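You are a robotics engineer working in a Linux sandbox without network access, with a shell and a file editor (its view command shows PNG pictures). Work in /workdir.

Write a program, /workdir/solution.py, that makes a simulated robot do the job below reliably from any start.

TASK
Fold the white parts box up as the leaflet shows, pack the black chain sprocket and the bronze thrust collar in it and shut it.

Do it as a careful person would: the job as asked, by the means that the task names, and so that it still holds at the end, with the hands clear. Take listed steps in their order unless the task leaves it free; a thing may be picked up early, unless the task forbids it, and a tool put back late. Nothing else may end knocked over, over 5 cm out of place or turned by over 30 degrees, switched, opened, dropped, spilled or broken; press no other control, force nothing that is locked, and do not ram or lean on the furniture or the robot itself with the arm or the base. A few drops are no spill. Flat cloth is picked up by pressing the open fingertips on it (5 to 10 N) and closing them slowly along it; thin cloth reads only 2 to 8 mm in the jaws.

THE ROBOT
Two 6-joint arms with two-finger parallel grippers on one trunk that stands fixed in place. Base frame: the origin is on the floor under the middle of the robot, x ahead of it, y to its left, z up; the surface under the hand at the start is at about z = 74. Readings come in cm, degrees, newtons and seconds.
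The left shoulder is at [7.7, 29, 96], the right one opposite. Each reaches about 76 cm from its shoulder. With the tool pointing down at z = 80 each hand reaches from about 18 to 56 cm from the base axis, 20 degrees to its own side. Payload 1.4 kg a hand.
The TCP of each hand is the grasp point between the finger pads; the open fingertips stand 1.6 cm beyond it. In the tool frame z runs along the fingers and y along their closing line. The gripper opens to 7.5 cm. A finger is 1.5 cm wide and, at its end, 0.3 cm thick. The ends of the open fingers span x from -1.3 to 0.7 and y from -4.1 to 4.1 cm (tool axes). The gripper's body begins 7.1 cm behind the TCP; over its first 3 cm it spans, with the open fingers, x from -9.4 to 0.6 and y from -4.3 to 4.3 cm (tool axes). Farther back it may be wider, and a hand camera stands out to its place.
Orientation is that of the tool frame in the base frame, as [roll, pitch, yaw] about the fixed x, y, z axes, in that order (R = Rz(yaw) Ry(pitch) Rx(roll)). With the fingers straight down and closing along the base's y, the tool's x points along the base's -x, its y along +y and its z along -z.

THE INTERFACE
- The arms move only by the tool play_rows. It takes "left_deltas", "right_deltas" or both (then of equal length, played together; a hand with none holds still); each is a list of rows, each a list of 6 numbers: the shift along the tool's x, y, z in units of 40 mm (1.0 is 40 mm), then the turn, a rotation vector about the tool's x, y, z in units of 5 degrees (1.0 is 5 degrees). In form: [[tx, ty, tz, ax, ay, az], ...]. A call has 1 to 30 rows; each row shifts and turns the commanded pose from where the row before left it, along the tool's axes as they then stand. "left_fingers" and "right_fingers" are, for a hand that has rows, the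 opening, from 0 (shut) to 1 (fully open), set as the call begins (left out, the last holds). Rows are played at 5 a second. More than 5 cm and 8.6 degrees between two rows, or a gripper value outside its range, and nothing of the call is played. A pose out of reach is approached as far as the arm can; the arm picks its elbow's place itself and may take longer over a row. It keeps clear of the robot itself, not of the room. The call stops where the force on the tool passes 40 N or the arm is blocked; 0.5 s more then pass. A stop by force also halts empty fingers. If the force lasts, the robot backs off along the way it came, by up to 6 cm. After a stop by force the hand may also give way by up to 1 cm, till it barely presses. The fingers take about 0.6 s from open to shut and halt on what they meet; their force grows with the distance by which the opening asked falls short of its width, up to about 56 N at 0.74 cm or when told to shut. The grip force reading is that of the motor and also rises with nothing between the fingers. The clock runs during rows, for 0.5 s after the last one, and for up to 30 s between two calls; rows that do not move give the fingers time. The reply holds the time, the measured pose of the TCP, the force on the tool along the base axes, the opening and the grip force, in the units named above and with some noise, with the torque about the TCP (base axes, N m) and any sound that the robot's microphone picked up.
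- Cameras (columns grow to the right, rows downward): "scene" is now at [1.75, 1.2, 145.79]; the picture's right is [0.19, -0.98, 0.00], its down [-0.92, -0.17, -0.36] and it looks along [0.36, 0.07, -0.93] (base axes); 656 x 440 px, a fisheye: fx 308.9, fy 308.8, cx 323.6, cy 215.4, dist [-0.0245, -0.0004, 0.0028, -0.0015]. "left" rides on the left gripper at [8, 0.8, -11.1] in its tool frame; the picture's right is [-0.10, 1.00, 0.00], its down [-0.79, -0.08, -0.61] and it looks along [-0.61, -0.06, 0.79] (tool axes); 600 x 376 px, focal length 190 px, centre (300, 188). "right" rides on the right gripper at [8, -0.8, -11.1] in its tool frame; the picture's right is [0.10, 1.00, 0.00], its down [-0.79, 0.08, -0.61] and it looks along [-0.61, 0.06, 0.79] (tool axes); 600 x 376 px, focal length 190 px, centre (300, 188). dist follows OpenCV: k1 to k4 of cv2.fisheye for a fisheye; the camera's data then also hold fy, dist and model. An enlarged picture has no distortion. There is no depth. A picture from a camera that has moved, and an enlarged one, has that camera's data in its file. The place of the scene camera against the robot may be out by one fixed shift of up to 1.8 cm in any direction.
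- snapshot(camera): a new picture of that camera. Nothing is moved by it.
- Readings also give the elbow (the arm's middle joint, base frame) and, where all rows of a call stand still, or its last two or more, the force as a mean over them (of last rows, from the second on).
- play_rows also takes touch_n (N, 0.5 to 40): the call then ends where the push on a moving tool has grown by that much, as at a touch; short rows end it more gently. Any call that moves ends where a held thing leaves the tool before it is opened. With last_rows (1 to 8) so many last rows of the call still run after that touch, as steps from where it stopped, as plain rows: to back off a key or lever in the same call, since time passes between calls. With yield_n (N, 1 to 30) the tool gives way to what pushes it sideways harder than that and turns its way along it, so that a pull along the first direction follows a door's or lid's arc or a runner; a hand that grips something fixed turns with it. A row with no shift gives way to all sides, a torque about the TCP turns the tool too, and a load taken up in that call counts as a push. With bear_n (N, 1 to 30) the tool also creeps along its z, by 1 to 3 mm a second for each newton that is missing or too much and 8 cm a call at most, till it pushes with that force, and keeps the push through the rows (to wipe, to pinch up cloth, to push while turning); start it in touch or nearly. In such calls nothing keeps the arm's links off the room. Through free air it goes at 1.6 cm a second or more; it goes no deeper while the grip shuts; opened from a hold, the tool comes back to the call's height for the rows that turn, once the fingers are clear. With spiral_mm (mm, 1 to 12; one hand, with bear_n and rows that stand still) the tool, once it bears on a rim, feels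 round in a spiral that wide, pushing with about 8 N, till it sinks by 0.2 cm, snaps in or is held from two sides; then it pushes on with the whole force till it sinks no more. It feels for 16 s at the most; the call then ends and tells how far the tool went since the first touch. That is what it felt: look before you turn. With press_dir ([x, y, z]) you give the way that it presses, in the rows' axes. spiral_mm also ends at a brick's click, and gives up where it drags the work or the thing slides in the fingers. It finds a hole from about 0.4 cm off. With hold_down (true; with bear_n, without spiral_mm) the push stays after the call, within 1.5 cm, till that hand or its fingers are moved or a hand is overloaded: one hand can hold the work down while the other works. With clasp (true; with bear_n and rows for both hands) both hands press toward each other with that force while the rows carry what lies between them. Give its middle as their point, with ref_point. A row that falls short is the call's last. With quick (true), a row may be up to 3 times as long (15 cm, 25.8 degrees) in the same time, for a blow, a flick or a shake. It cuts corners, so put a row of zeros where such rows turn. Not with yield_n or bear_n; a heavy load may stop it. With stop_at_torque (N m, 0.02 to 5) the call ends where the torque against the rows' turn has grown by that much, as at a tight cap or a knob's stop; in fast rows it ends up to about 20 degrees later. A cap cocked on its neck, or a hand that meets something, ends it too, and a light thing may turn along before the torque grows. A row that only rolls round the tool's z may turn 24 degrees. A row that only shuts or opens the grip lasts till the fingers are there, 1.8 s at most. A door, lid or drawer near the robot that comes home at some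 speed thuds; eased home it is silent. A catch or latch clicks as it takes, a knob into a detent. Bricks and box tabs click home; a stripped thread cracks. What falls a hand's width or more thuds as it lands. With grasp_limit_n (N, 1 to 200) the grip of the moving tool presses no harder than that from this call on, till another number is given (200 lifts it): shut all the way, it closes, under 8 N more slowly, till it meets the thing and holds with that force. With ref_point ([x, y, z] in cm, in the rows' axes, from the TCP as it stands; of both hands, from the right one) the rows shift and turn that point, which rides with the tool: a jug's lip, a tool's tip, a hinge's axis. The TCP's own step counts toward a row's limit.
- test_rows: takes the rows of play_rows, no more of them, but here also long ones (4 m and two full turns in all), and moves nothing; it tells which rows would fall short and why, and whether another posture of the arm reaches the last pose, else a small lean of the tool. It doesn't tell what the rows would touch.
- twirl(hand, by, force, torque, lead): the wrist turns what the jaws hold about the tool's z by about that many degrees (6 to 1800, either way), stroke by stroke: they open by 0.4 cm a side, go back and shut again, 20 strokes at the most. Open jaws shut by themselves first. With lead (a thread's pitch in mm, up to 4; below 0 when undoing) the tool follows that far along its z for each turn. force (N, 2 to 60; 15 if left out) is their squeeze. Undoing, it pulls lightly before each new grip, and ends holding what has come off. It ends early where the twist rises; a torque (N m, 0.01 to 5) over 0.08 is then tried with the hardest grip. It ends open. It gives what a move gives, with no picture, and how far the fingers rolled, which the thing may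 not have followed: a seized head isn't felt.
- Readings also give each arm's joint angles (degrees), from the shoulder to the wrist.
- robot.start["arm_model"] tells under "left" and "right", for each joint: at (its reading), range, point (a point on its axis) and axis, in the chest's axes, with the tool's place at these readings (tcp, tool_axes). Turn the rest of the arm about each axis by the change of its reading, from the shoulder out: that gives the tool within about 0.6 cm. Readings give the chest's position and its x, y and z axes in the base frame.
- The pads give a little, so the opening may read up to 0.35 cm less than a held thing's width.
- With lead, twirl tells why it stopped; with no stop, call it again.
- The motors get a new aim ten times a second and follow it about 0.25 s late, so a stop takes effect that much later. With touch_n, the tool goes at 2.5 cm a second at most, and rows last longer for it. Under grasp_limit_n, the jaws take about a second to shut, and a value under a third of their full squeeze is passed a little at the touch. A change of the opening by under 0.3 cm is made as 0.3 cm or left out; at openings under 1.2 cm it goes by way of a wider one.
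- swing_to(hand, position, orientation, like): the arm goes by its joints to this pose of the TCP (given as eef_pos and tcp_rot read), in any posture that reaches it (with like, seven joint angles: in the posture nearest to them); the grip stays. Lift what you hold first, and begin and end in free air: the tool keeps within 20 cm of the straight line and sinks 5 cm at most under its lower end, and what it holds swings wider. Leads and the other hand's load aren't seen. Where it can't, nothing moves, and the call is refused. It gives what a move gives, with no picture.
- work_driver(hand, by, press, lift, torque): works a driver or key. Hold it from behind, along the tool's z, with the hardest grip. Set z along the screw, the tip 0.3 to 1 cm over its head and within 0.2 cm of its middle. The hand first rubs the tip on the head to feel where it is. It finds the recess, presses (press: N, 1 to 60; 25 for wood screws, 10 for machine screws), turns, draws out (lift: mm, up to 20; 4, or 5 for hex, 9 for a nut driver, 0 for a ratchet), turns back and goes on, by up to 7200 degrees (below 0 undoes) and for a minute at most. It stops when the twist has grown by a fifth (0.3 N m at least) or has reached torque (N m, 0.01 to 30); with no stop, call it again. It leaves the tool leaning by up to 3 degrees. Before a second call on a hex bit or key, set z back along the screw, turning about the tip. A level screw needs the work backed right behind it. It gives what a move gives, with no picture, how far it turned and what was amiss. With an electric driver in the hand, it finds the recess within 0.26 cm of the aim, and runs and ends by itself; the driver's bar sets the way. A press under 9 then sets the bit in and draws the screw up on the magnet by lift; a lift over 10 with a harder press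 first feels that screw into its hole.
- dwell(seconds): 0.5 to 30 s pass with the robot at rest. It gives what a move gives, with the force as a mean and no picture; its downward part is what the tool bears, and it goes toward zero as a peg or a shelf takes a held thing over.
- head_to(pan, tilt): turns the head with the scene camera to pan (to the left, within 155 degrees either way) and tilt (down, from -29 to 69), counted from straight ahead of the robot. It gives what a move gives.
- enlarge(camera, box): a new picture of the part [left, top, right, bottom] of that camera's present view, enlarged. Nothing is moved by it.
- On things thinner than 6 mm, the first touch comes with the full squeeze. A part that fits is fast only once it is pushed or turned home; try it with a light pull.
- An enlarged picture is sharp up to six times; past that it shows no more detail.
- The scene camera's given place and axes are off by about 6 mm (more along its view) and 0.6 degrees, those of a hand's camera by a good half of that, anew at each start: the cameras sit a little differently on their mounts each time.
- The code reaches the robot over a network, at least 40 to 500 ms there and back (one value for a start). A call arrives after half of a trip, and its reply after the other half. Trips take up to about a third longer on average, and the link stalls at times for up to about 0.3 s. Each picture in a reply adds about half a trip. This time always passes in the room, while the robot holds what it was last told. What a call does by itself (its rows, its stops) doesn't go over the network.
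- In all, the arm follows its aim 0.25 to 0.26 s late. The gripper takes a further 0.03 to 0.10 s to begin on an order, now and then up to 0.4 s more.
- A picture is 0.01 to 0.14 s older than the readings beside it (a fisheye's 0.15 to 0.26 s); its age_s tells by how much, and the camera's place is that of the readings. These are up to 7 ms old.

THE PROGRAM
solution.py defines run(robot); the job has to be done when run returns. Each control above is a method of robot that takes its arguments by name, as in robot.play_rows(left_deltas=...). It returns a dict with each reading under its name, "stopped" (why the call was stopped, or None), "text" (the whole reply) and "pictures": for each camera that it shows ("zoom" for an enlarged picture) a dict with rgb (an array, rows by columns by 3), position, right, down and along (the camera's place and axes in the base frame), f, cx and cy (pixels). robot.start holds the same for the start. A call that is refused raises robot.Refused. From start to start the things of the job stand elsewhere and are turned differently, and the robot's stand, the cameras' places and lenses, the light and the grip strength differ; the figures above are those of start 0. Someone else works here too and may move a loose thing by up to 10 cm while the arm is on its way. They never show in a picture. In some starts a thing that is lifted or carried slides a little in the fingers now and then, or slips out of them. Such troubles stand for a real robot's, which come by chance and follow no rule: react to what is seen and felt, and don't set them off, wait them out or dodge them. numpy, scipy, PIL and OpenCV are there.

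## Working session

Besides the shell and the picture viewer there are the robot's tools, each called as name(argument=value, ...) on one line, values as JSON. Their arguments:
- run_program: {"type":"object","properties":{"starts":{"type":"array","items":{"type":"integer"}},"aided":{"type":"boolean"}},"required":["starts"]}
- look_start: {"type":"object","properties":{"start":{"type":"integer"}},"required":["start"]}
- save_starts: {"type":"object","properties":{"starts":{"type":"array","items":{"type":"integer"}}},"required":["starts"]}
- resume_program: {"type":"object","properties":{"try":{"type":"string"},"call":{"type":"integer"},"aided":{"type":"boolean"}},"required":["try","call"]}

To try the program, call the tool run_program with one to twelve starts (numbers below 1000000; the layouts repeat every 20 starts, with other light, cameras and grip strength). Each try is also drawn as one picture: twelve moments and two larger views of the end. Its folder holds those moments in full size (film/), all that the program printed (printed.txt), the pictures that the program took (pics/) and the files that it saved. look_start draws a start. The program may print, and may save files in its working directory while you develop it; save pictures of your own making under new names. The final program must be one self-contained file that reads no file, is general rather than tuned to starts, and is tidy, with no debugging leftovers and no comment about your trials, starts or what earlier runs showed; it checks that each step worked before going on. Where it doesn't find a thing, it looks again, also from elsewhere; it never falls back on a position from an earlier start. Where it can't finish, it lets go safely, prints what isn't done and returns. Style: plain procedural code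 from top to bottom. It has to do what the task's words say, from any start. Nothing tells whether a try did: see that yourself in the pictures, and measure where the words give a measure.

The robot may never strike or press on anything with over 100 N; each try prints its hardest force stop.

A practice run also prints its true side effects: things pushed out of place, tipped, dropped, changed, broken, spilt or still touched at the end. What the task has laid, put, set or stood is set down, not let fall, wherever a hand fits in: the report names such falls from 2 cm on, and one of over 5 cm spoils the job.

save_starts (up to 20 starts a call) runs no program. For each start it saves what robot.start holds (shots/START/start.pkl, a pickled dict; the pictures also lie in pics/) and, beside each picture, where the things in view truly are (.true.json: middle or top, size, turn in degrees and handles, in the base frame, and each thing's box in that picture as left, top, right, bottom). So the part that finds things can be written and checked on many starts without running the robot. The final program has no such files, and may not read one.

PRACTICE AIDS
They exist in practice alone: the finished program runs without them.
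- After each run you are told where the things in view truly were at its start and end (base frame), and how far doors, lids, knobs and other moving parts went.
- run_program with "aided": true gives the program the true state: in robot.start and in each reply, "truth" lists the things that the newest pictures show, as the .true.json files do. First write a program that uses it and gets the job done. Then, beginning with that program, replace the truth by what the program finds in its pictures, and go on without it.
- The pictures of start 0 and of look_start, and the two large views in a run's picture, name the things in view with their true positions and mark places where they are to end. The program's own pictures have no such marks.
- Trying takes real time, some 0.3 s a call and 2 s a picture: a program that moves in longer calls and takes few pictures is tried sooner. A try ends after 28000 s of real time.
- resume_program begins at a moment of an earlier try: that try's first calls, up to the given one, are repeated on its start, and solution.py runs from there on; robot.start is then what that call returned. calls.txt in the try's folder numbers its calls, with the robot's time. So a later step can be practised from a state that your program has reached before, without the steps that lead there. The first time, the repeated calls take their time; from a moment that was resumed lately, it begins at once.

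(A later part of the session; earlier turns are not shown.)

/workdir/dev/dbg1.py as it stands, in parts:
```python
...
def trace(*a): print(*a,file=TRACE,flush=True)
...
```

run_program(starts=[0,3,6,18], aided=true)

```text
start 0: the program ran to its end; ended at 164 s after 85 calls; force stops 0; side effects: order box is still touched; picture: runs/037_start0/film.png
truly, at the start (base frame, cm): white parts box middle [39.0, 14.9, 74.1], turned 6.0 degrees; black chain sprocket middle [40.5, -20.7, 74.8], turned -58.0 degrees; white parts box inside top [39.0, 15.1, 74.3], turned 6.0 degrees; bronze thrust collar middle [61.5, -8.5, 74.8], turned -108.0 degrees; white parts box left side middle [28.7, 13.7, 74.1], turned to -0.0 degrees (shut 90.0, open 0.0); white parts box inner wall middle [40.9, -1.6, 74.1], turned to -0.0 degrees (shut 90.0, open 0.0); white parts box left front ear middle [29.8, 3.5, 74.1], turned to -0.0 degrees (shut 90.0, open 0.0); white parts box wall top middle [40.5, 1.5, 74.1], turned to -0.0 degrees (shut 90.0, open 0.0); white parts box left back ear middle [27.6, 23.9, 74.1], turned to 0.0 degrees (shut 90.0, open 0.0); white parts box front wall middle [40.2, 4.5, 74.1], turned to -0.0 degrees (shut 90.0, open 0.0); white parts box back wall middle [37.9, 25.3, 74.1], turned to -0.0 degrees (shut 90.0, open 0.0); white parts box right side middle [49.4, 16.0, 74.1], turned to -0.0 degrees (shut 90.0, open 0.0); white parts box right front ear middle [50.5, 5.8, 74.1], turned to -0.0 degrees (shut 90.0, open 0.0); white parts box left lid wing middle [27.5, 34.4, 74.1], turned to 0.0 degrees (shut 90.0, open 0.0); white parts box right back ear middle [48.2, 26.2, 74.1], turned to 0.0 degrees (shut 90.0, open 0.0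); white parts box lid middle [36.8, 35.1, 74.1], turned to 0.0 degrees (shut 90.0, open 0.0)
truly, at the end (base frame, cm): white parts box middle [36.2, 23.3, 74.1], turned 8.0 degrees; black chain sprocket middle [49.2, -33.0, 74.8], turned -76.0 degrees; white parts box inside top [36.2, 23.5, 74.3], turned 8.0 degrees; bronze thrust collar middle [39.2, -33.0, 74.8], turned -131.0 degrees; white parts box right side middle [46.5, 24.7, 74.3], turned to 2.2 degrees (shut 90.0, open 0.0); white parts box right back ear middle [45.1, 34.9, 74.3], turned to 0.0 degrees (shut 90.0, open 0.0); white parts box right front ear middle [47.9, 14.6, 74.3], turned to 0.0 degrees (shut 90.0, open 0.0); white parts box back wall middle [34.8, 33.7, 74.2], turned to 0.0 degrees (shut 90.0, open 0.0); white parts box front wall middle [37.6, 13.0, 74.2], turned to 0.0 degrees (shut 90.0, open 0.0); white parts box wall top middle [38.0, 9.9, 74.2], turned to 0.6 degrees (shut 90.0, open 0.0); white parts box inner wall middle [38.4, 7.1, 75.2], turned to 20.8 degrees (shut 90.0, open 0.0); white parts box left side middle [25.9, 21.9, 74.2], turned to 0.0 degrees (shut 90.0, open 0.0); white parts box right lid wing middle [42.6, 45.0, 74.2], turned to 0.0 degrees (shut 90.0, open 0.0); white parts box left back ear middle [24.5, 32.1, 74.2], turned to 0.0 degrees (shut 90.0, open 0.0); white parts box left front ear middle [27.3, 11.8, 74.2], turned to 0.0 degrees (shut 90.0, open 0.0); white parts box lid middle [33.4, 43.5, 74.1], turned to -0.0 degrees (shut 90.0, open 0.0)
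truly, parts that move: white parts box left side turns from 90 (shut) to 0 (open) degrees: -0 at the start, -0 to -0 on the way, 0 at the end; white parts box inner wall turns from 90 (shut) to 0 (open) degrees: -0 at the start, -0 to 46 on the way, 20.8 at the end; white parts box left front ear turns from 90 (shut) to 0 (open) degrees: -0 at the start, -0 to -0 on the way, 0 at the end; white parts box wall top turns from 90 (shut) to 0 (open) degrees: -0 at the start, -0.1 to 4.9 on the way, 0.6 at the end; white parts box left back ear turns from 90 (shut) to 0 (open) degrees: 0 at the start, 0 to 0 on the way, 0 at the end; white parts box front wall turns from 90 (shut) to 0 (open) degrees: -0 at the start, -0.1 to -0 on the way, 0 at the end; white parts box back wall turns from 90 (shut) to 0 (open) degrees: -0 at the start, -0 to -0 on the way, 0 at the end; white parts box right side turns from 90 (shut) to 0 (open) degrees: -0 at the start, -0 to 10.1 on the way, 2.2 at the end
87 #48 CHECKPOINT 0  B[39.0, 14.9, 74.1],6,0
145 #78 CHECKPOINT 1 inner=21 B[36.6, 23.3, 74.2],7,0
FAILED the left hand was stopped: stopped in row 22 (left hand): the arm was blocked (hand on something outside); the commanded pose is now the measured one
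164 #85 failed inner=21 s+=2 B[36.2, 23.3, 74.2],8,0
real 450.0515420436859

start 3: the program ran to its end; ended at 80 s after 43 calls; force stops 0; side effects: none; picture: runs/037_start3/film.png
truly, at the start (base frame, cm): white parts box middle [38.8, 12.5, 74.1], turned 9.0 degrees; black chain sprocket middle [24.8, -1.0, 74.8], turned -110.0 degrees; white parts box inside top [38.7, 12.7, 74.3], turned 9.0 degrees; bronze thrust collar middle [42.0, -20.7, 74.8], turned -63.0 degrees; white parts box back wall middle [37.1, 22.8, 74.1], turned to -0.0 degrees (shut 90.0, open 0.0); white parts box left back ear middle [26.8, 20.9, 74.1], turned to 0.0 degrees (shut 90.0, open 0.0); white parts box lid middle [35.4, 32.6, 74.1], turned to 0.0 degrees (shut 90.0, open 0.0); white parts box left side middle [28.5, 10.8, 74.1], turned to -0.0 degrees (shut 90.0, open 0.0); white parts box left lid wing middle [26.2, 31.4, 74.1], turned to 0.0 degrees (shut 90.0, open 0.0); white parts box right back ear middle [47.3, 24.3, 74.1], turned to 0.0 degrees (shut 90.0, open 0.0); white parts box right lid wing middle [44.6, 34.4, 74.1], turned to 0.0 degrees (shut 90.0, open 0.0); white parts box right side middle [49.0, 14.2, 74.1], turned to -0.0 degrees (shut 90.0, open 0.0); white parts box lid flap middle [33.9, 41.9, 74.1], turned to 0.0 degrees (shut 90.0, open 0.0); white parts box front wall middle [40.5, 2.2, 74.1], turned to -0.0 degrees (shut 90.0, open 0.0); white parts box left front ear middle [30.2, 0.7, 74.1], turned to -0.0 degrees (shut 90.0, open 0.0); white parts box wall top middle [41.0, -0.8, 74.1], turned to -0.0 degrees (shut 90.0, open 0.0)
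truly, at the end (base frame, cm): white parts box middle [38.8, 12.5, 74.1], turned 9.0 degrees; black chain sprocket middle [24.8, -1.0, 74.8], turned -110.0 degrees; white parts box inside top [38.7, 12.7, 74.3], turned 9.0 degrees; white parts box left front ear middle [30.2, 0.7, 74.1], turned to -0.0 degrees (shut 90.0, open 0.0); white parts box left side middle [28.5, 10.8, 74.1], turned to -0.0 degrees (shut 90.0, open 0.0); white parts box front wall middle [40.5, 2.2, 74.1], turned to -0.0 degrees (shut 90.0, open 0.0); white parts box wall top middle [41.0, -0.8, 74.1], turned to -0.0 degrees (shut 90.0, open 0.0); white parts box inner wall middle [41.5, -3.8, 74.1], turned to -0.0 degrees (shut 90.0, open 0.0); white parts box left back ear middle [26.8, 20.9, 74.1], turned to 0.0 degrees (shut 90.0, open 0.0); white parts box lid flap middle [33.9, 41.9, 74.1], turned to 0.0 degrees (shut 90.0, open 0.0); white parts box left lid wing middle [26.2, 31.4, 74.1], turned to 0.0 degrees (shut 90.0, open 0.0); white parts box back wall middle [37.1, 22.8, 74.1], turned to -0.0 degrees (shut 90.0, open 0.0); white parts box right front ear middle [50.7, 4.1, 74.1], turned to -0.0 degrees (shut 90.0, open 0.0); white parts box lid middle [35.4, 32.6, 74.1], turned to 0.0 degrees (shut 90.0, open 0.0); white parts box right side middle [49.0, 14.2, 74.1], turned to -0.0 degrees (shut 90.0, open 0.0); white parts box right lid wing middle [44.6, 34.4, 74.1], turned to 0.0 degrees (shut 90.0, open 0.0)
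truly, parts that move: white parts box back wall turns from 90 (shut) to 0 (open) degrees: -0 at the start, -0 to -0 on the way, -0 at the end; white parts box left back ear turns from 90 (shut) to 0 (open) degrees: 0 at the start, 0 to 0 on the way, 0 at the end; white parts box lid turns from 90 (shut) to 0 (open) degrees: 0 at the start, 0 to 0 on the way, 0 at the end; white parts box left side turns from 90 (shut) to 0 (open) degrees: -0 at the start, -0 to -0 on the way, -0 at the end; white parts box left lid wing turns from 90 (shut) to 0 (open) degrees: 0 at the start, 0 to 0 on the way, 0 at the end; white parts box right back ear turns from 90 (shut) to 0 (open) degrees: 0 at the start, 0 to 0 on the way, 0 at the end; white parts box right lid wing turns from 90 (shut) to 0 (open) degrees: 0 at the start, 0 to 0 on the way, 0 at the end; white parts box right side turns from 90 (shut) to 0 (open) degrees: -0 at the start, -0 to -0 on the way, -0 at the end
FAILED the part isn't in the fingers
80 #43 failed  B[38.8, 12.5, 74.1],9,0
real 239.08602952957153

start 6: the program ran to its end; ended at 86 s after 44 calls; force stops 0; side effects: none; picture: runs/037_start6/film.png
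truly, at the start (base frame, cm): white parts box middle [39.1, 4.6, 74.1], turned 0.0 degrees; black chain sprocket middle [34.1, -24.8, 74.8], turned -45.0 degrees; white parts box inside top [39.1, 4.8, 74.3], turned 0.0 degrees; bronze thrust collar middle [52.1, -18.4, 74.8], turned 160.0 degrees; white parts box left side middle [28.7, 4.6, 74.1], turned to -0.0 degrees (shut 90.0, open 0.0); white parts box left back ear middle [28.7, 14.9, 74.1], turned to 0.0 degrees (shut 90.0, open 0.0); white parts box back wall middle [39.1, 15.0, 74.1], turned to -0.0 degrees (shut 90.0, open 0.0); white parts box left front ear middle [28.7, -5.6, 74.1], turned to -0.0 degrees (shut 90.0, open 0.0); white parts box front wall middle [39.1, -5.8, 74.1], turned to -0.0 degrees (shut 90.0, open 0.0); white parts box right side middle [49.5, 4.6, 74.1], turned to -0.0 degrees (shut 90.0, open 0.0); white parts box left lid wing middle [29.9, 25.3, 74.1], turned to 0.0 degrees (shut 90.0, open 0.0); white parts box wall top middle [39.1, -8.9, 74.1], turned to -0.0 degrees (shut 90.0, open 0.0); white parts box lid middle [39.2, 24.9, 74.1], turned to 0.0 degrees (shut 90.0, open 0.0); white parts box right back ear middle [49.5, 14.8, 74.1], turned to 0.0 degrees (shut 90.0, open 0.0); white parts box inner wall middle [39.1, -12.0, 74.1], turned to -0.0 degrees (shut 90.0, open 0.0); white parts box right front ear middle [49.5, -5.7, 74.1], turned to -0.0 degrees (shut 90.0, open 0.0)
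truly, at the end (base frame, cm): white parts box middle [39.1, 4.6, 74.1], turned 0.0 degrees; black chain sprocket middle [50.4, -32.8, 74.8], turned -60.0 degrees; white parts box inside top [39.1, 4.8, 74.3], turned 0.0 degrees; bronze thrust collar middle [40.0, -32.2, 74.8], turned 140.0 degrees; white parts box inner wall middle [39.1, -12.0, 74.1], turned to -0.0 degrees (shut 90.0, open 0.0); white parts box wall top middle [39.1, -8.9, 74.1], turned to -0.0 degrees (shut 90.0, open 0.0); white parts box front wall middle [39.1, -5.8, 74.1], turned to -0.0 degrees (shut 90.0, open 0.0); white parts box lid flap middle [39.2, 34.4, 74.1], turned to 0.0 degrees (shut 90.0, open 0.0); white parts box right front ear middle [49.5, -5.7, 74.1], turned to -0.0 degrees (shut 90.0, open 0.0); white parts box left lid wing middle [29.9, 25.3, 74.1], turned to 0.0 degrees (shut 90.0, open 0.0); white parts box left front ear middle [28.7, -5.6, 74.1], turned to -0.0 degrees (shut 90.0, open 0.0); white parts box lid middle [39.2, 24.9, 74.1], turned to 0.0 degrees (shut 90.0, open 0.0); white parts box left back ear middle [28.7, 14.9, 74.1], turned to 0.0 degrees (shut 90.0, open 0.0); white parts box right lid wing middle [48.5, 25.2, 74.1], turned to 0.0 degrees (shut 90.0, open 0.0); white parts box back wall middle [39.1, 15.0, 74.1], turned to -0.0 degrees (shut 90.0, open 0.0); white parts box right side middle [49.5, 4.6, 74.1], turned to -0.0 degrees (shut 90.0, open 0.0)
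truly, parts that move: white parts box left side turns from 90 (shut) to 0 (open) degrees: -0 at the start, -0 to -0 on the way, -0 at the end; white parts box left back ear turns from 90 (shut) to 0 (open) degrees: 0 at the start, 0 to 0 on the way, 0 at the end; white parts box back wall turns from 90 (shut) to 0 (open) degrees: -0 at the start, -0 to -0 on the way, -0 at the end; white parts box left front ear turns from 90 (shut) to 0 (open) degrees: -0 at the start, -0 to -0 on the way, -0 at the end; white parts box front wall turns from 90 (shut) to 0 (open) degrees: -0 at the start, -0 to -0 on the way, -0 at the end; white parts box right side turns from 90 (shut) to 0 (open) degrees: -0 at the start, -0 to -0 on the way, -0 at the end; white parts box left lid wing turns from 90 (shut) to 0 (open) degrees: 0 at the start, 0 to 0 on the way, 0 at the end; white parts box wall top turns from 90 (shut) to 0 (open) degrees: -0 at the start, -0 to -0 on the way, -0 at the end
FAILED the right hand was stopped: stopped in row 10 (right hand): the held thing left the tool; the commanded pose is now the measured one
86 #44 failed  B[39.1, 4.6, 74.1],0,0
real 231.11278319358826

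start 18: the program ran to its end; ended at 337 s after 178 calls; force stops 0; side effects: none; picture: runs/037_start18/film.png
truly, at the start (base frame, cm): white parts box middle [28.8, 29.9, 74.1], turned -160.0 degrees; black chain sprocket middle [38.2, -8.7, 74.8], turned 78.0 degrees; white parts box inside top [28.9, 29.7, 74.3], turned -160.0 degrees; bronze thrust collar middle [50.9, -7.2, 74.8], turned -3.0 degrees; white parts box back wall middle [32.3, 20.1, 74.1], turned to -0.0 degrees (shut 90.0, open 0.0); white parts box right side middle [19.0, 26.4, 74.1], turned to -0.0 degrees (shut 90.0, open 0.0); white parts box left side middle [38.7, 33.4, 74.1], turned to -0.0 degrees (shut 90.0, open 0.0); white parts box right back ear middle [22.5, 16.7, 74.1], turned to 0.0 degrees (shut 90.0, open 0.0); white parts box left back ear middle [42.1, 23.7, 74.1], turned to 0.0 degrees (shut 90.0, open 0.0); white parts box front wall middle [25.3, 39.7, 74.1], turned to -0.0 degrees (shut 90.0, open 0.0); white parts box wall top middle [24.3, 42.6, 74.1], turned to -0.0 degrees (shut 90.0, open 0.0); white parts box left front ear middle [35.2, 43.0, 74.1], turned to -0.0 degrees (shut 90.0, open 0.0); white parts box lid middle [35.7, 10.7, 74.1], turned to 0.0 degrees (shut 90.0, open 0.0); white parts box inner wall middle [23.3, 45.5, 74.1], turned to -0.0 degrees (shut 90.0, open 0.0); white parts box right lid wing middle [27.0, 7.3, 74.1], turned to 0.0 degrees (shut 90.0, open 0.0); white parts box left lid wing middle [44.5, 13.6, 74.1], turned to 0.0 degrees (shut 90.0, open 0.0)
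truly, at the end (base frame, cm): white parts box middle [34.1, 22.5, 74.2], turned -159.0 degrees; black chain sprocket middle [49.6, -29.5, 74.8], turned 47.0 degrees; white parts box inside top [34.1, 22.3, 74.3], turned -159.0 degrees; bronze thrust collar middle [39.6, -29.0, 74.8], turned -28.0 degrees; white parts box right side middle [24.6, 18.9, 75.3], turned to 24.3 degrees (shut 90.0, open 0.0); white parts box right back ear middle [28.2, 9.3, 75.3], turned to 0.0 degrees (shut 90.0, open 0.0); white parts box right front ear middle [20.9, 28.5, 75.3], turned to 0.1 degrees (shut 90.0, open 0.0); white parts box back wall middle [37.8, 12.7, 74.2], turned to -0.0 degrees (shut 90.0, open 0.0); white parts box front wall middle [30.4, 32.2, 74.2], turned to 0.1 degrees (shut 90.0, open 0.0); white parts box wall top middle [29.3, 35.1, 74.2], turned to 0.8 degrees (shut 90.0, open 0.0); white parts box inner wall middle [28.3, 37.8, 75.2], turned to 21.1 degrees (shut 90.0, open 0.0); white parts box left side middle [43.8, 26.2, 74.2], turned to 0.0 degrees (shut 90.0, open 0.0); white parts box right lid wing middle [32.7, -0.1, 74.2], turned to 0.0 degrees (shut 90.0, open 0.0); white parts box left back ear middle [47.5, 16.6, 74.2], turned to 0.0 degrees (shut 90.0, open 0.0); white parts box lid middle [41.3, 3.5, 74.1], turned to 0.0 degrees (shut 90.0, open 0.0); white parts box left front ear middle [40.2, 35.8, 74.2], turned to 0.0 degrees (shut 90.0, open 0.0)
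truly, parts that move: white parts box back wall turns from 90 (shut) to 0 (open) degrees: -0 at the start, -0 to 0.1 on the way, -0 at the end; white parts box right side turns from 90 (shut) to 0 (open) degrees: -0 at the start, -0 to 24.3 on the way, 24.3 at the end; white parts box left side turns from 90 (shut) to 0 (open) degrees: -0 at the start, -0 to 0.1 on the way, 0 at the end; white parts box right back ear turns from 90 (shut) to 0 (open) degrees: 0 at the start, 0 to 0 on the way, 0 at the end; white parts box left back ear turns from 90 (shut) to 0 (open) degrees: 0 at the start, 0 to 0 on the way, 0 at the end; white parts box front wall turns from 90 (shut) to 0 (open) degrees: -0 at the start, -0.1 to 0.2 on the way, 0.1 at the end; white parts box wall top turns from 90 (shut) to 0 (open) degrees: -0 at the start, -0 to 4.6 on the way, 0.8 at the end; white parts box left front ear turns from 90 (shut) to 0 (open) degrees: -0 at the start, -0 to -0 on the way, 0 at the end
86 #48 CHECKPOINT 0  B[28.8, 29.9, 74.1],-160,0
125 #68 CHECKPOINT 1 inner=21 B[34.9, 22.5, 74.2],-160,0
FAILED the ('side', 1) won't stay up
337 #178 failed inner=21 s+=24 B[34.1, 22.5, 74.2],-159,0
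real 873.9848954677582
```

```bash
cd /workdir; cat > tr.sh <<'EOF'
#!/bin/bash
# tr.sh RUN START FROM TO  : trace lines between call numbers
awk -v a=$3 -v b=$4 '{ if (match($0,/#[0-9]+/)) n=substr($0,RSTART+1,RLENGTH-1)+0; if (n>=a && n<=b) print }' runs/$(printf %03d $1)_start$2/trace.txt | sed 's/  */ /g; s/\[ /[/g; s/ \]/]/g; s/\. / /g; s/\.\]/]/g' | cut -c1-${5:-170}
EOF
chmod +x tr.sh; ./tr.sh 37 3 24 43 | sed 's/B\[.*//'; ./tr.sh 37 6 36 44| sed 's/B\[.*//'; ./tr.sh 37 0 49 85
```

```text
#24 park:3 r [-20.3 -49.4 23.5] d [-0 -0.3 0.2] F [2 0 2] op 7.51 g 0 
room 21.0 -39.0 [59.75 21.25 74] 22.751507 [0.01 -1 0] [array([42.86, -20.22]), array([25.95, -0.8])] [[24.8, -1.0], [42.0, -20.7]]
mount [0.09 0.24 0.19] [-0.1 0.05 -0.13] [-1.62 -0.87 0.05 1.71 -0.6 -0.68]
mount [-0.06 0.34 0.29] [0.21 -0.1 -0.35] [1.27 -1.57 0.45 -1.16 1.58 2.78]
#25 travel:9 r [-1.7 -33.5 9] d [-0.2 0.4 -0] F [-5 0 0] op 7.51 g 0 
#27 take:10 r [-2.3 -33.5 6] d [0.1 0.3 0.2] F [1 -0 2] op 7.51 g 0 
#29 take:10 r [-2.3 -33.5 0.6] d [-0.2 0.4 0.1] F [-1 0 2] op 7.51 g 0 
#30 take:11 r [-2.3 -33.5 0.6] d [-0 0.4 0] F [-2 0 5] op 3.10 g 28 
#31 take:12 r [-2.3 -33.5 2.1] d [-0.2 0.4 -0.6] F [1 0 -4] op 3.10 g 28 
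== 57 #31 take 0 
#32 put_aside:14 r [3 -47.4 3] d [-0.1 -0.3 0.1] F [-9 1 -1] op 3.10 g 28 
#33 set_down:2 r [3 -47.4 1.6] d [0.1 -0.3 0.1] F [1 -0 1] op 3.10 g 29 
#34 set_down:3 r [3 -47.4 0.6] d [-0.1 -0.3 -0.1] F [-2 1 5] op 3.10 g 28 
#35 set_down:5 r [3 -47.4 0.6] d [-0.1 0 -0.1] F [-6 3 4] op 4.48 g 0 
#36 set_down:6 r [3 -47.4 9] d [-0.1 0.1 -0.4] F [-0 -1 -3] op 4.51 g 0 
== 65 #36 set_down [3 -47.3 0] [[-1 0.2 0]
 [0.2 1 0]
 [0 0 -1]] 
#37 travel:9 r [-14.8 -11.3 9] d [-0.6 0.3 -0.3] F [4 4 -1] op 7.51 g 0 
#39 take:10 r [-15.8 -11.2 6] d [-0.2 0.3 0.1] F [1 -0 2] op 7.51 g 0 
 >> right hand out of reach, approached as far as the arm can: row 1 (row 1: the arm would meet the robot's body; short by 0.9 cm and 0.0 degrees)
SHORT ROW
#41 take:10 r [-15.8 -11.2 0.6] d [-0.2 0.3 5.5] F [0 0 2] op 7.51 g 0 
#42 take:11 r [-15.8 -11.2 0.6] d [-0.2 0.3 5.4] F [1 -0 2] op 0.00 g 32 
#43 take:12 r [-15.8 -11.2 2.1] d [0.1 0.7 5.3] F [1 -0 -3] op 0.00 g 32 
== 80 #43 failed 
#36 set_down:6 r [11.1 -37.3 9] d [-0.2 0.5 -0.6] F [-0 0 -2] op 4.09 g 0 
== 70 #36 set_down [11.1 -37.3 0] [[-1 0.1 0]
 [0.1 1 0]
 [0 0 -1]] 
#37 travel:9 r [11 -23.4 9] d [-0.4 1.1 0.5] F [-10 -2 -2] op 7.50 g 0 
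#39 take:10 r [12.7 -23.3 6] d [-0.2 0.6 0.4] F [-11 -1 -0] op 7.50 g 0 
#41 take:10 r [12.7 -23.3 0.6] d [0.3 0.6 0.5] F [1 -0 2] op 7.50 g 0 
#42 take:11 r [12.7 -23.3 0.6] d [0.2 0.6 0.3] F [-1 -2 5] op 3.11 g 26 
#43 take:12 r [12.7 -23.3 2.1] d [-0.4 0.4 -0.6] F [-2 -1 -3] op 3.11 g 27 
== 82 #43 take 0 
 >> stopped in row 10 (right hand): the held thing left the tool; the commanded pose is now the measured one
#44 put_aside:14 r [1.2 -37.2 2.6] d [0 0 0] F [1 -0 -0] op 0.00 g 5 STOP 
== 86 #44 failed 
#49 park:3 r [-18 -50.4 23.4] d [-0.1 0.2 0.2] F [-1 1 -2] op 4.50 g 0 B[39.0, 14.9, 74.1],6,0
#50 travel:9 l [0 -0 9] d [-0.3 -0.4 -0.2] F [-4 3 -0] op 7.49 g 0 B[39.0, 14.9, 74.1],6,0
 look 9 #51 l ok=True 108/0.99 dpose [0.8 0.1] 0.6 {} 0.1s B[39.0, 14.9, 74.1],6,0
#52 drag:5 l [0 -0 1.2] d [-0.2 -0.4 -0.1] F [-0 -0 2] op 7.49 g 0 B[39.0, 14.9, 74.1],6,0
#53 drag:6 l [0 -0 0.3] d [-0.2 -0.3 0.2] F [1 -1 15] op 7.49 g 0 B[39.0, 14.9, 74.1],6,0
#54 drag:10 l [0 -0 0.3] d [-0.3 -0.2 0.2] F [3 -6 9] op 7.49 g 0 B[36.6, 22.5, 74.1],7,0
#55 drag:11 l [0 -0 0.3] d [-0.1 -0.1 0.2] F [1 -2 9] op 7.49 g 0 B[36.6, 22.6, 74.1],7,0
#56 drag:13 l [0 -0 0.6] d [-0.2 0.1 -0.1] F [2 0 -1] op 7.49 g 0 B[36.6, 22.6, 74.1],7,0
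#57 drag:14 l [0 -0 9] d [-0.2 -0 -0.1] F [-1 1 -2] op 7.49 g 0 B[36.6, 22.6, 74.2],7,0
 look 10 #58 l ok=True 75/1.00 dpose [0.7 0.3] 0.4 {} 0.2s B[36.6, 22.6, 74.2],7,0
== 104 #58 drag [36.5 24 0.1] B[36.6, 22.6, 74.2],7,0
#59 travel:9 l [0 -15.6 10.1] d [-0 0.1 0.2] F [-5 4 -1] op 7.49 g 0 B[36.6, 22.6, 74.2],7,0
 look 11 #60 l ok=True 146/1.00 dpose [0.7 0.2] 0.3 {} 0.1s B[36.6, 22.6, 74.2],7,0
#61 pin:2 l [0 -16.2 0.9] d [0.1 -0.2 0.1] F [0 -1 2] op 7.49 g 0 B[36.6, 22.6, 74.2],7,0
#62 pin:3 l [0 -16.2 -0.1] d [0.1 -0.1 0.4] F [0 2 28] op 7.45 g 0 B[36.6, 22.6, 74.2],7,0
#63 prise:6 l [0 -15.8 -0.1] d [0.3 -1.2 0.3] F [-2 -2 18] op 5.76 g 5 B[36.7, 22.4, 74.2],7,0
#64 prise:8 l [0 -15.3 0.5] d [0.2 -1.6 0.2] F [1 -6 20] op 5.26 g 0 inner=8 B[36.7, 22.2, 74.2],7,0
#65 prise:9 l [0 -14.4 2.1] d [0 -1.3 -0] F [-0 -7 23] op 5.08 g 0 inner=3 B[36.8, 22.4, 74.2],7,0
#66 prise:10 l [0 -16.1 5] d [-0.1 0 -0.7] F [0 0 -3] op 7.49 g 0 inner=3 B[36.8, 22.6, 74.2],7,0
== 124 #66 prise inner l inner=3 B[36.8, 22.6, 74.2],7,0
#67 rise:5 l [0 -16.2 8] d [0.2 -0.2 -0.1] F [0 -0 -2] op 7.49 g 0 inner=3 B[36.8, 22.6, 74.2],7,0
#68 travel:9 l [0 -15.6 10.1] d [-0.1 0.1 0.2] F [-6 5 -1] op 7.49 g 0 inner=3 B[36.8, 22.6, 74.2],7,0
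 look 12 #69 l ok=True 128/0.99 dpose [0.6 0.3] 0.2 {} 0.4s inner=3 B[36.8, 22.6, 74.2],7,0
#70 pin:2 l [0 -16.2 1] d [0.2 -0 0.1] F [0 -0 1] op 7.49 g 0 inner=3 B[36.8, 22.6, 74.2],7,0
#71 pin:3 l [0 -16.2 -0] d [0.2 -0.1 0.4] F [0 2 29] op 7.42 g 0 inner=3 B[36.8, 22.6, 74.2],7,0
#72 prise:6 l [0 -15.8 -0] d [0.4 -0.9 0.3] F [-1 -3 19] op 5.62 g 12 inner=3 B[36.8, 22.3, 74.2],7,0
#73 prise:8 l [0 -15.3 0.5] d [0.1 -1.6 0.2] F [1 -6 21] op 5.58 g 10 inner=11 B[36.8, 22.3, 74.2],7,0
#74 prise:9 l [0 -14.4 2] d [0.1 -1.3 0.1] F [0 -6 23] op 5.36 g 8 top=5 inner=46 B[36.8, 22.3, 74.2],7,0
#75 prise:10 l [0 -16.1 5] d [-0.3 0.3 -0.8] F [-1 0 -2] op 7.45 g 0 inner=21 B[36.6, 23.3, 74.2],7,0
== 142 #75 prise inner l inner=21 B[36.6, 23.3, 74.2],7,0
#76 rise:5 l [0 -16.1 8] d [0.2 -0 -0.1] F [-0 1 -2] op 7.45 g 0 inner=21 B[36.6, 23.3, 74.2],7,0
#77 travel:9 l [0 -15.6 10.1] d [-0.1 -0.1 0.2] F [-5 5 0] op 7.45 g 0 inner=21 B[36.6, 23.3, 74.2],7,0
 look 13 #78 l ok=True 146/1.00 dpose [0.6 0.2] -0.1 {} 0.3s inner=21 B[36.6, 23.3, 74.2],7,0
== 145 #78 CHECKPOINT 1 inner=21 B[36.6, 23.3, 74.2],7,0
#79 travel:9 l [9.4 0 10.1] d [0.1 0.2 -0.4] F [7 -1 -0] op 7.45 g 0 inner=21 B[36.6, 23.3, 74.2],7,0
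 look 14 #80 l ok=True 80/0.86 dpose [0.7 0.3] -0.3 {} 0.1s inner=21 B[36.6, 23.3, 74.2],7,0
#81 pin:2 l [10.2 0 0.9] d [0.1 0 0.1] F [1 -1 2] op 7.45 g 0 inner=21 B[36.6, 23.3, 74.2],7,0
#82 pin:3 l [10.2 0 -0.1] d [-0.1 0.2 0.3] F [-4 -0 28] op 7.38 g 0 inner=21 B[36.6, 23.3, 74.2],7,0
#83 prise:6 l [9.8 0 -0.1] d [1 0.2 0.3] F [2 -0 20] op 5.62 g 3 inner=21 B[36.8, 23.3, 74.2],7,0
#84 prise:8 l [9.2 0 0.5] d [1 0.2 0.2] F [5 1 20] op 5.36 g 3 inner=21 s+=10 B[36.9, 23.3, 74.1],7,0
 >> stopped in row 22 (left hand): the arm was blocked (hand on something outside); the commanded pose is now the measured one
#85 prise:9 l [9.2 0.4 2.4] d [0 0 0] F [-0 1 4] op 5.29 g 0 STOP inner=21 s+=2 B[36.2, 23.3, 74.2],8,0
== 164 #85 failed inner=21 s+=2 B[36.2, 23.3, 74.2],8,0
```

```bash
cd /workdir; sed -n '/^def prise/,/^def [a-oq-z]/p' runs/034_start0/solution.py | head -24; grep -A6 "pin:2" runs/034_start0/trace.txt | head -24 | sed 's/  */ /g' | cut -c1-130; echo; ./tr.sh 37 18 60 90 120 | grep -v "rise:5\|travel\|pin:2"; grep "== .*\(prise\|bend\)" runs/037_start18/trace.txt | cut -c1-60
```

```text
 look 11 #60 l ok=False 0/0.00 dpose [1 -2.7] 0.3 {} 0.1s B[34.8, 22.8, 74.2],-161,0
VISION RESET
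#62 pin:3 l [-0 -16.2 -0.1] d [0.2 -0.1 0.4] F [1 3 33] op 7.43 g 0 B[34.8, 22.8, 74.2],-161,0
#63 prise:6 l [-0 -15.8 -0.1] d [-0.1 -1 0.4] F [0 -1 26] op 5.82 g 6 B[34.7, 23.0, 74.2],-161,0
#64 prise:8 l [-0 -15.4 0.5] d [-0 -1.4 0.3] F [2 -5 18] op 5.54 g 11 top=2 inner=8 B[34.7, 23.1, 74.2],-161,0
#65 prise:9 l [-0 -14.5 2.1] d [0.1 -1 0] F [3 -6 23] op 5.31 g 8 top=5 inner=46 B[34.7, 23.1, 74.2],-161,0
#66 prise:10 l [-0 -16.1 4.9] d [-0.1 0 0] F [-0 1 -2] op 7.50 g 0 inner=21 B[34.9, 22.5, 74.2],-160,0
== 124 #66 prise inner l inner=21 B[34.9, 22.5, 74.2],-160,0
 look 12 #68 l ok=True 135/1.00 dpose [0.3 0.2] -0.7 {} 0.3s inner=21 B[34.9, 22.5, 74.2],-160,0
== 125 #68 CHECKPOINT 1 inner=21 B[34.9, 22.5, 74.2],-160,0
 look 13 #70 l ok=True 128/0.98 dpose [0.2 0.2] -0.6 {} 0.1s inner=21 B[34.9, 22.5, 74.2],-160,0
#72 pin:3 l [10.1 0 -0.1] d [0.3 -0.6 0.4] F [-1 -2 35] op 7.45 g 0 inner=21 B[34.9, 22.5, 74.2],-160,0
#73 prise:6 l [9.8 0 -0.1] d [1.1 -0.2 0.3] F [3 -1 31] op 5.82 g 8 inner=21 B[34.7, 22.5, 74.2],-160,0
#74 prise:8 l [9.3 0 0.5] d [1.5 -0 0.2] F [8 1 28] op 5.37 g 3 inner=21 s+=9 B[34.6, 22.5, 74.1],-160,0
#75 prise:9 l [8.4 -0 2.1] d [1 0 -0] F [8 -1 24] op 5.16 g 0 inner=21 s+=3 B[34.6, 22.5, 74.1],-160,0
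#76 prise:10 l [10.1 0 4.9] d [-0.7 0.7 -0.2] F [-3 2 -2] op 7.46 g 0 inner=21 s+=3 B[34.7, 22.5, 74.2],-160,0
== 146 #76 prise s+ l inner=21 s+=3 B[34.7, 22.5, 74.2],-160,0
 look 14 #78 l ok=True 128/0.98 dpose [0.2 0.2] -0.2 {} 0.4s inner=21 s+=3 B[34.7, 22.5, 74.2],-160,0
#80 pin:3 l [10.1 0 -0.1] d [0.3 -0.5 0.3] F [-1 -1 34] op 7.41 g 0 inner=21 s+=3 B[34.7, 22.5, 74.2],-160,0
#81 prise:6 l [9.8 0 -0] d [0.9 -0.3 0.3] F [5 -0 29] op 5.63 g 6 inner=21 s+=3 B[34.5, 22.5, 74.2],-160,0
#82 prise:8 l [9.2 0 0.5] d [1.5 -0.1 0.2] F [8 0 28] op 5.38 g 3 inner=21 s+=12 B[34.4, 22.5, 74.1],-160,0
#83 prise:9 l [8.3 -0 2] d [1 -0.1 0] F [7 -1 23] op 5.17 g 0 inner=21 s+=4 B[34.4, 22.5, 74.1],-160,0
#84 prise:10 l [10.1 0 4.9] d [-0.7 0.7 -0.2] F [-3 2 -2] op 7.47 g 0 inner=21 s+=4 B[34.6, 22.5, 74.2],-160,0
== 163 #84 prise s+ l inner=21 s+=4 B[34.6, 22.5, 74.2],-160,0
 look 15 #86 l ok=True 126/0.98 dpose [0.1 0.1] -0.0 {} 0.3s inner=21 s+=4 B[34.6, 22.5, 74.2],-160,0
#88 pin:3 l [10.1 0 -0.1] d [0.2 -0.3 0.4] F [-1 -1 35] op 7.42 g 0 inner=21 s+=4 B[34.6, 22.5, 74.2],-160,0
#89 prise:6 l [9.8 0 -0] d [0.9 -0.1 0.3] F [4 1 29] op 5.87 g 6 inner=21 s+=4 B[34.4, 22.5, 74.1],-160,0
#90 prise:8 l [9.3 0 0.5] d [1.3 0.1 0.2] F [8 1 28] op 5.46 g 4 inner=21 s+=12 B[34.3, 22.4, 74.1],-160,0
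== 124 #66 prise inner l inner=21 B[34.9, 22.5, 74.2],-160,0
== 146 #76 prise s+ l inner=21 s+=3 B[34.7, 22.5, 74.2],-160
== 163 #84 prise s+ l inner=21 s+=4 B[34.6, 22.5, 74.2],-160
== 181 #92 prise s+ l inner=21 s+=4 B[34.4, 22.5, 74.2],-160
== 198 #100 prise s+ l inner=21 s+=5 B[34.3, 22.5, 74.2],-16
== 216 #108 prise s+ l inner=21 s+=7 B[34.1, 22.5, 74.2],-15
== 234 #116 prise s+ l inner=21 s+=24 B[34.1, 22.5, 74.2],-1
== 251 #124 bend s+ l inner=21 s+=24 B[34.1, 22.5, 74.2],-15
== 294 #151 bend s+ l inner=21 s+=24 B[34.1, 22.5, 74.2],-15
== 337 #178 bend s+ l inner=21 s+=24 B[34.1, 22.5, 74.2],-15
```

```bash
cd /workdir; ./tr.sh 37 18 117 152 130 | grep -v "rise:5"| sed 's/inner=21//; s/B\[.*//'; grep -n "def run" -A32 runs/034_start0/solution.py | cut -c1-220; grep -n "^def .*lift\|^def prise\|^def pin" runs/030_start0/solution.py runs/034_start0/solution.py;  ls runs/034_start0 runs/030_start0
```

```text
#117 travel:9 l [9.4 0 10.1] d [-0.1 0 0.2] F [-3 2 -1] op 7.50 g 0  s+=24 
 look 19 #118 l ok=True 121/0.98 dpose [0.1 0.1] -0.2 {} 0.2s  s+=24 
 >> left hand out of reach, approached as far as the arm can: row 3 (row 3: the arm would meet the robot's body; short by 0.6 cm a
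SHORT ROW
#119 bend:7 l [11.1 0 1.3] d [-0.2 -0.3 5.1] F [-1 0 1] op 6.02 g 0  s+=24 
#120 bend:8 l [11.1 0 1.3] d [-0.4 -0.2 5.1] F [-1 -0 2] op 0.08 g 0  s+=24 
#121 bend:9 l [5 -0 3.1] d [-1.4 0.5 3.7] F [5 -2 1] op 0.08 g 0  s+=24 
#122 bend:11 l [8.5 0 4] d [-0.6 0.3 5.4] F [-3 2 -0] op 0.08 g 0  s+=24 
#123 bend:12 l [8.5 0 4] d [-0.7 0.3 5.5] F [-2 4 -1] op 3.98 g 0  s+=24 
#124 bend:13 l [9 0 6.5] d [-0.8 0.3 5.5] F [-1 -0 -3] op 3.98 g 0  s+=24 
== 251 #124 bend s+ l  s+=24 
#126 travel:9 l [-0 0 9] d [-0.6 -0.2 5] F [3 -3 -1] op 7.48 g 0  s+=24 
 look 20 #127 l ok=True 36/0.63 dpose [0.2 0.2] -0.1 {'s+': 43.7} 0.1s  s+=24 
VISION RESET
#128 drag:5 l [-0 0 1.2] d [-0.1 -0.1 4.9] F [-1 -1 2] op 7.48 g 0  s+=24 
#129 drag:6 l [-0 0 0.3] d [0.5 -0.1 4] F [-1 0 2] op 7.48 g 0  s+=24 
#130 drag:10 l [-0 0 0.3] d [-2.3 2.9 4.2] F [3 -4 1] op 7.48 g 0 s+=24 
#131 drag:11 l [-0 0 0.3] d [-0.1 0.9 4.1] F [1 -1 1] op 7.48 g 0  s+=24 
#132 drag:13 l [-0 0 0.6] d [0.2 0.3 4.6] F [2 -3 0] op 7.48 g 0  s+=24 
#133 drag:14 l [-0 0 9] d [-0.2 0.5 4.8] F [0 -0 -2] op 7.48 g 0  s+=24 
 look 21 #134 l ok=True 45/0.67 dpose [1.3 -3.1] -0.3 {} 0.1s  s+=24 
VISION RESET
== 264 #134 drag [36.5 21 -2.8]  s+=24 
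#135 travel:9 l [-0 0 9] d [-0.3 0.6 4.9] F [-2 4 1] op 7.48 g 0  s+=24 
 look 22 #136 l ok=True 66/1.00 dpose [0.1 0.1] -0.2 {} 0.1s  s+=24 
#137 drag:5 l [-0 0 1.2] d [0.1 0.2 5] F [1 -0 2] op 7.48 g 0  s+=24 
#138 drag:6 l [-0 0 0.3] d [0.4 -0.1 3.9] F [0 1 3] op 7.48 g 0  s+=24 
#139 drag:10 l [-0 0 0.3] d [-2.2 2.9 4.3] F [3 -3 1] op 7.48 g 0 s+=24 
#140 drag:11 l [-0 0 0.3] d [-0.3 1.2 4.2] F [-1 0 1] op 7.48 g 0  s+=24 
#141 drag:13 l [-0 0 0.6] d [0.2 0.3 4.6] F [2 -3 1] op 7.48 g 0 s+=24 
#142 drag:14 l [-0 0 9] d [-0.2 0.5 4.8] F [-1 -2 -2] op 7.48 g 0 s+=24 
 look 23 #143 l ok=True 44/0.66 dpose [1.4 -3.2] -0.2 {} 0.1s  s+=24 
VISION RESET
== 275 #143 drag [36.5 21 -2.8]  s+=24 
#144 travel:9 l [9.4 0 10.1] d [-0.9 0.5 5.5] F [-3 2 1] op 7.48 g 0  s+=24 
 look 24 #145 l ok=True 144/1.00 dpose [0.1 0.1] -0.1 {'s+': 2.6} 0.3s  s+=24 
#146 bend:7 l [11 0 1.3] d [-0.1 0 5.3] F [1 0 2] op 4.48 g 0  s+=24 
#147 bend:8 l [11 0 1.3] d [-0.3 -0.1 5.1] F [-0 0 2] op 0.00 g 0  s+=24 
#148 bend:9 l [5.1 -0 3] d [-1.5 0.5 3.7] F [5 -2 1] op 0.00 g 0  s+=24 
#149 bend:11 l [8.4 0 3.9] d [-0.5 0.4 5.5] F [-3 3 -0] op 0.00 g 0  s+=24 
#150 bend:12 l [8.4 0 3.9] d [-0.6 0.4 5.5] F [-2 3 -1] op 4.00 g 0  s+=24 
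#151 bend:13 l [9 0 6.5] d [-0.8 0.4 5.5] F [-1 1 -2] op 4.00 g 0  s+=24 
== 294 #151 bend s+ l  s+=24 
975:def run(robot):
976-    resync(robot,BLOB,64); say('start')
977-    ways=ways_to_fold(('side',1),0)
978-    for w in ways: w.poses=[(w.arm,[on_flap(w,3,36,-20),on_flap(w,8,70,-20),on_flap(w,2.5,115),fork_pose(w,2,-3,OPEN,10)])]
979-    for hold in (0,0,10,30,60,120):
980-        work=station(ways); travel(work.arm,*fork_pose(work,2,-3,OPEN,10),OPEN); S.x[:17]=true_x()[:17]
981-        bend(work,115,hold)
runs/030_start0/solution.py:651:def lift(w,tops=(4,25,45),limit=10,F=24,l0=-5,clear=0.5,slow=5):
runs/030_start0/solution.py:665:def pinch(w,lean,op=4,grip=20):
runs/034_start0/solution.py:936:def pinch(work, lean=-20):
runs/030_start0:
calls.txt
film
film.png
log.pkl
pics
printed.txt
solution.py

runs/034_start0:
calls.txt
film
film.png
pics
printed.txt
solution.py
trace.txt
```

```bash
cd /workdir; sed -n 640,664p runs/030_start0/solution.py | cut -c1-230; head -24 runs/030_start0/printed.txt | cut -c1-150; grep -n "^def lift\|^def prise\|^def sweep" -A22 tmp/g_fold_sweep.py | head -40 | cut -c1-160
```

```text
            glide(arm,aim_box(arm,p,R),opening=OPEN); alook(arm,(24,16,10,6,3,2),pin=True,quiet=k in(1,2))
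        print("mount",S.x[MOUNT[h]][6:9],np.degrees(S.x[MOUNT[h]][9:]),np.degrees(S.x[MOUNT[h]][:6]))
        glide(arm,park(arm))
JLOG=[]
_play=play
def play(arm,aims,**k):
    q0=arm.q; s0=arm.sent; r=_play(arm,aims,**k); JLOG.append((arm.hand,np.array(aims),q0,s0,arm.sent,arm.q,arm.lag,arm.force)); return r
def savej(): pickle.dump(JLOG,open('j.pkl','wb'))
def brief(tag,w,at):
    arm=w.arm; p=where(arm,at)-w.origin
    print(f"  {tag}: out {p@w.out:.2f} z {p[2]+.15:.2f} oz {where(arm,outer_tip(w,arm.opening))[2]:.2f} F {(arm.felt@spin(2,S.x[2]))@w.out:.0f},{arm.felt[2]:.0f} op {arm.opening:.2f} g {S.grip[arm.hand]:.0f} |",short(w.name),'%.1f
def lift(w,tops=(4,25,45),limit=10,F=24,l0=-5,clear=0.5,slow=5):
    arm=w.arm; inner=lambda op:outer_tip(w,-op); op=OPEN; gap=op-clear; d=gap-w.length
    print('LIFT',w.name,'limit',limit,'F',F,'l0',l0,'slow',slow)
    glide(arm,aim_box(arm,*in_plane(w,-d,4,l0),inner(op)),opening=op); alook(arm,quiet=True)
    move(arm,[in_plane(w,-d,1.2,l0)],inner(op)); settle(arm)
    P=lambda a:in_plane(w,-d,0.15,a)
    move(arm,[P(l0)],inner(op),speed=3,force=[0,0,-F/3],rows=3)
    move(arm,[P(l0)],inner(op),speed=3,force=[0,0,-F],rows=3); brief('pressed',w,inner(op))
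    move(arm,[P(l0)],inner(gap),rows=4,opening=0,grasp_limit_n=limit); brief('squeeze',w,inner(arm.opening))
    gap=arm.opening; d=gap-w.length
    for k,top in enumerate(tops):
        move(arm,[P(top)],inner(gap-.1),turn_speed=25 if k else slow); brief('lift%d'%top,w,inner(arm.opening))
    move(arm,[P(top)],inner(OPEN),opening=OPEN,force=[0,0,-5],rows=3,grasp_limit_n=200)
    move(arm,[in_plane(w,-d,4,top/2)],inner(OPEN),force=[0,0,0]); brief('free',w,inner(OPEN))
  look l 196 196 dpose [ 0. -0.] -0.0 tip [ 0.29 -0.12  0.7 ] {}
  look l 42 86 dpose [0.01 0.  ] -0.1 tip [-0.    0.01  0.01] {}
mount [ 0.24  0.42 -0.26] [-0.21 -0.38 -0.39] [ 0.8  -2.61  1.52 -1.81  1.69  0.18]
LIFT flap limit 10 F 24 l0 -5 slow 5
  pressed: out -2.24 z 0.63 oz 0.24 F -7,30 op 7.42 g 0 | flap 0.0
  squeeze: out -1.61 z 0.53 oz 0.29 F -0,24 op 6.66 g 7 | flap 0.0
  lift4: out -1.50 z 0.58 oz 1.09 F 1,22 op 6.41 g 11 | flap 9.7
  lift25: out -1.62 z 0.55 oz 3.18 F -1,29 op 6.05 g 10 | flap 39.8
  lift45: out -1.28 z 0.66 oz 4.24 F 1,24 op 4.97 g 2 | flap 59.7
  free: out -1.78 z 4.07 oz 7.00 F -0,-3 op 7.49 g 0 | flap 29.3
  under 2.2: out 4.67 z 0.43 oz 0.43 F 8,4 op 4.00 g 1 | flap 29.3
  closed: out 2.68 z 1.03 oz 1.03 F 0,8 op 1.51 g 14 | flap 31.8
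  aligned: out 0.08 z 2.32 oz 2.26 F 4,-0 op 0.25 g 24 | flap 61.2
  bent 90: out -0.86 z 2.59 oz 2.59 F 1,2 op 0.22 g 56 | flap 87.4
  free: out 2.87 z 6.04 oz 5.18 F 0,-2 op 4.00 g 0 | flap 43.3
  under 3.1: out 3.42 z 0.58 oz 0.58 F 6,6 op 4.00 g 0 | flap 0.0
  closed: out 1.13 z 0.71 oz 0.71 F -4,8 op 0.00 g 0 | flap 0.0
  aligned: out 0.46 z 0.63 oz 0.63 F 3,-2 op 0.00 g 0 | flap 0.1
  bent 110: out -0.73 z 1.53 oz 1.53 F 1,3 op 0.00 g 0 | flap 12.0
  free: out 2.20 z 6.23 oz 5.53 F -1,-2 op 4.00 g 0 | flap 13.4
  under 0.8: out 5.83 z 0.38 oz 0.38 F 7,4 op 4.03 g 1 | flap 13.4
  closed: out 3.57 z 0.75 oz 0.75 F -3,6 op 1.58 g 16 | flap 15.1
  aligned: out 0.30 z 3.81 oz 3.77 F 2,-0 op 0.22 g 32 | flap 65.0
  bent 110: out -1.92 z 4.02 oz 4.06 F 1,3 op 0.22 g 56 | flap 108.4
70:def sweep(work, top):
71-    """Pins the blank with one fingertip and takes a flap up and over with the other."""
72-    arm, start, inner = work.arm, angle(work.name), TIP + work.inner * OPEN
73-    lean = np.interp(start, [0, 15], [-5, 0])
74-    inside = min(4.2, OPEN - 0.55 - work.length * np.cos(np.radians(start)))
75-    move(arm, [fork_pose(work, inside, lean, 0, up) for up in (6, 1)], inner, opening=OPEN)
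76-    settle(arm)
77-    move(arm, [fork_pose(work, inside, lean, 0)], inner, speed=3, force=[0, 0, -8], rows=3)
78-    move(arm, [fork_pose(work, inside, lean, 0)], inner, force=[0, 0, -22], rows=2)
79-    if start < 20:
80-        move(arm, [fork_pose(work, inside, lean, -0.5)], inner, rows=4, opening=work.length - 1, grasp_limit_n=10)
81-        inside = arm.opening - work.length * np.cos(np.radians(start))
82-        move(arm, [fork_pose(work, inside, 4, 0)], TIP + work.inner * arm.opening, turn_speed=10)
83-    steps = plan_sweep(work, inside, max(lean, -2.5), top)
84-    steps = steps[steps[:, 1] >= 4 * (start < 20)]
85-    follow(work, inside, steps, lambda step: 0.45 if step[0] < step[1] + 65 else 0.1, grasp_limit_n=10 if start < 35 else 18)
86-    reached, rest = steps[-1, 0], springs_back_to(steps[-1, 0])
87-    follow(work, inside, steps[steps[:, 0] > rest - 5][::-1], lambda step: -0.1, force=[0, 0, -12])
88-    move(arm, [fork_pose(work, inside, 5, 0)], inner, opening=OPEN, force=[0, 0, -2], rows=3, speed=12)
89-    move(arm, [fork_pose(work, inside, 0, 0, 6)], inner, force=[0, 0, 0])
90-    S.x[SLOT[work.name]] = np.radians(max(rest, start))
91-    loosen(POSE, [0.75, 0.75, 0.03])
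92-    return reached
```

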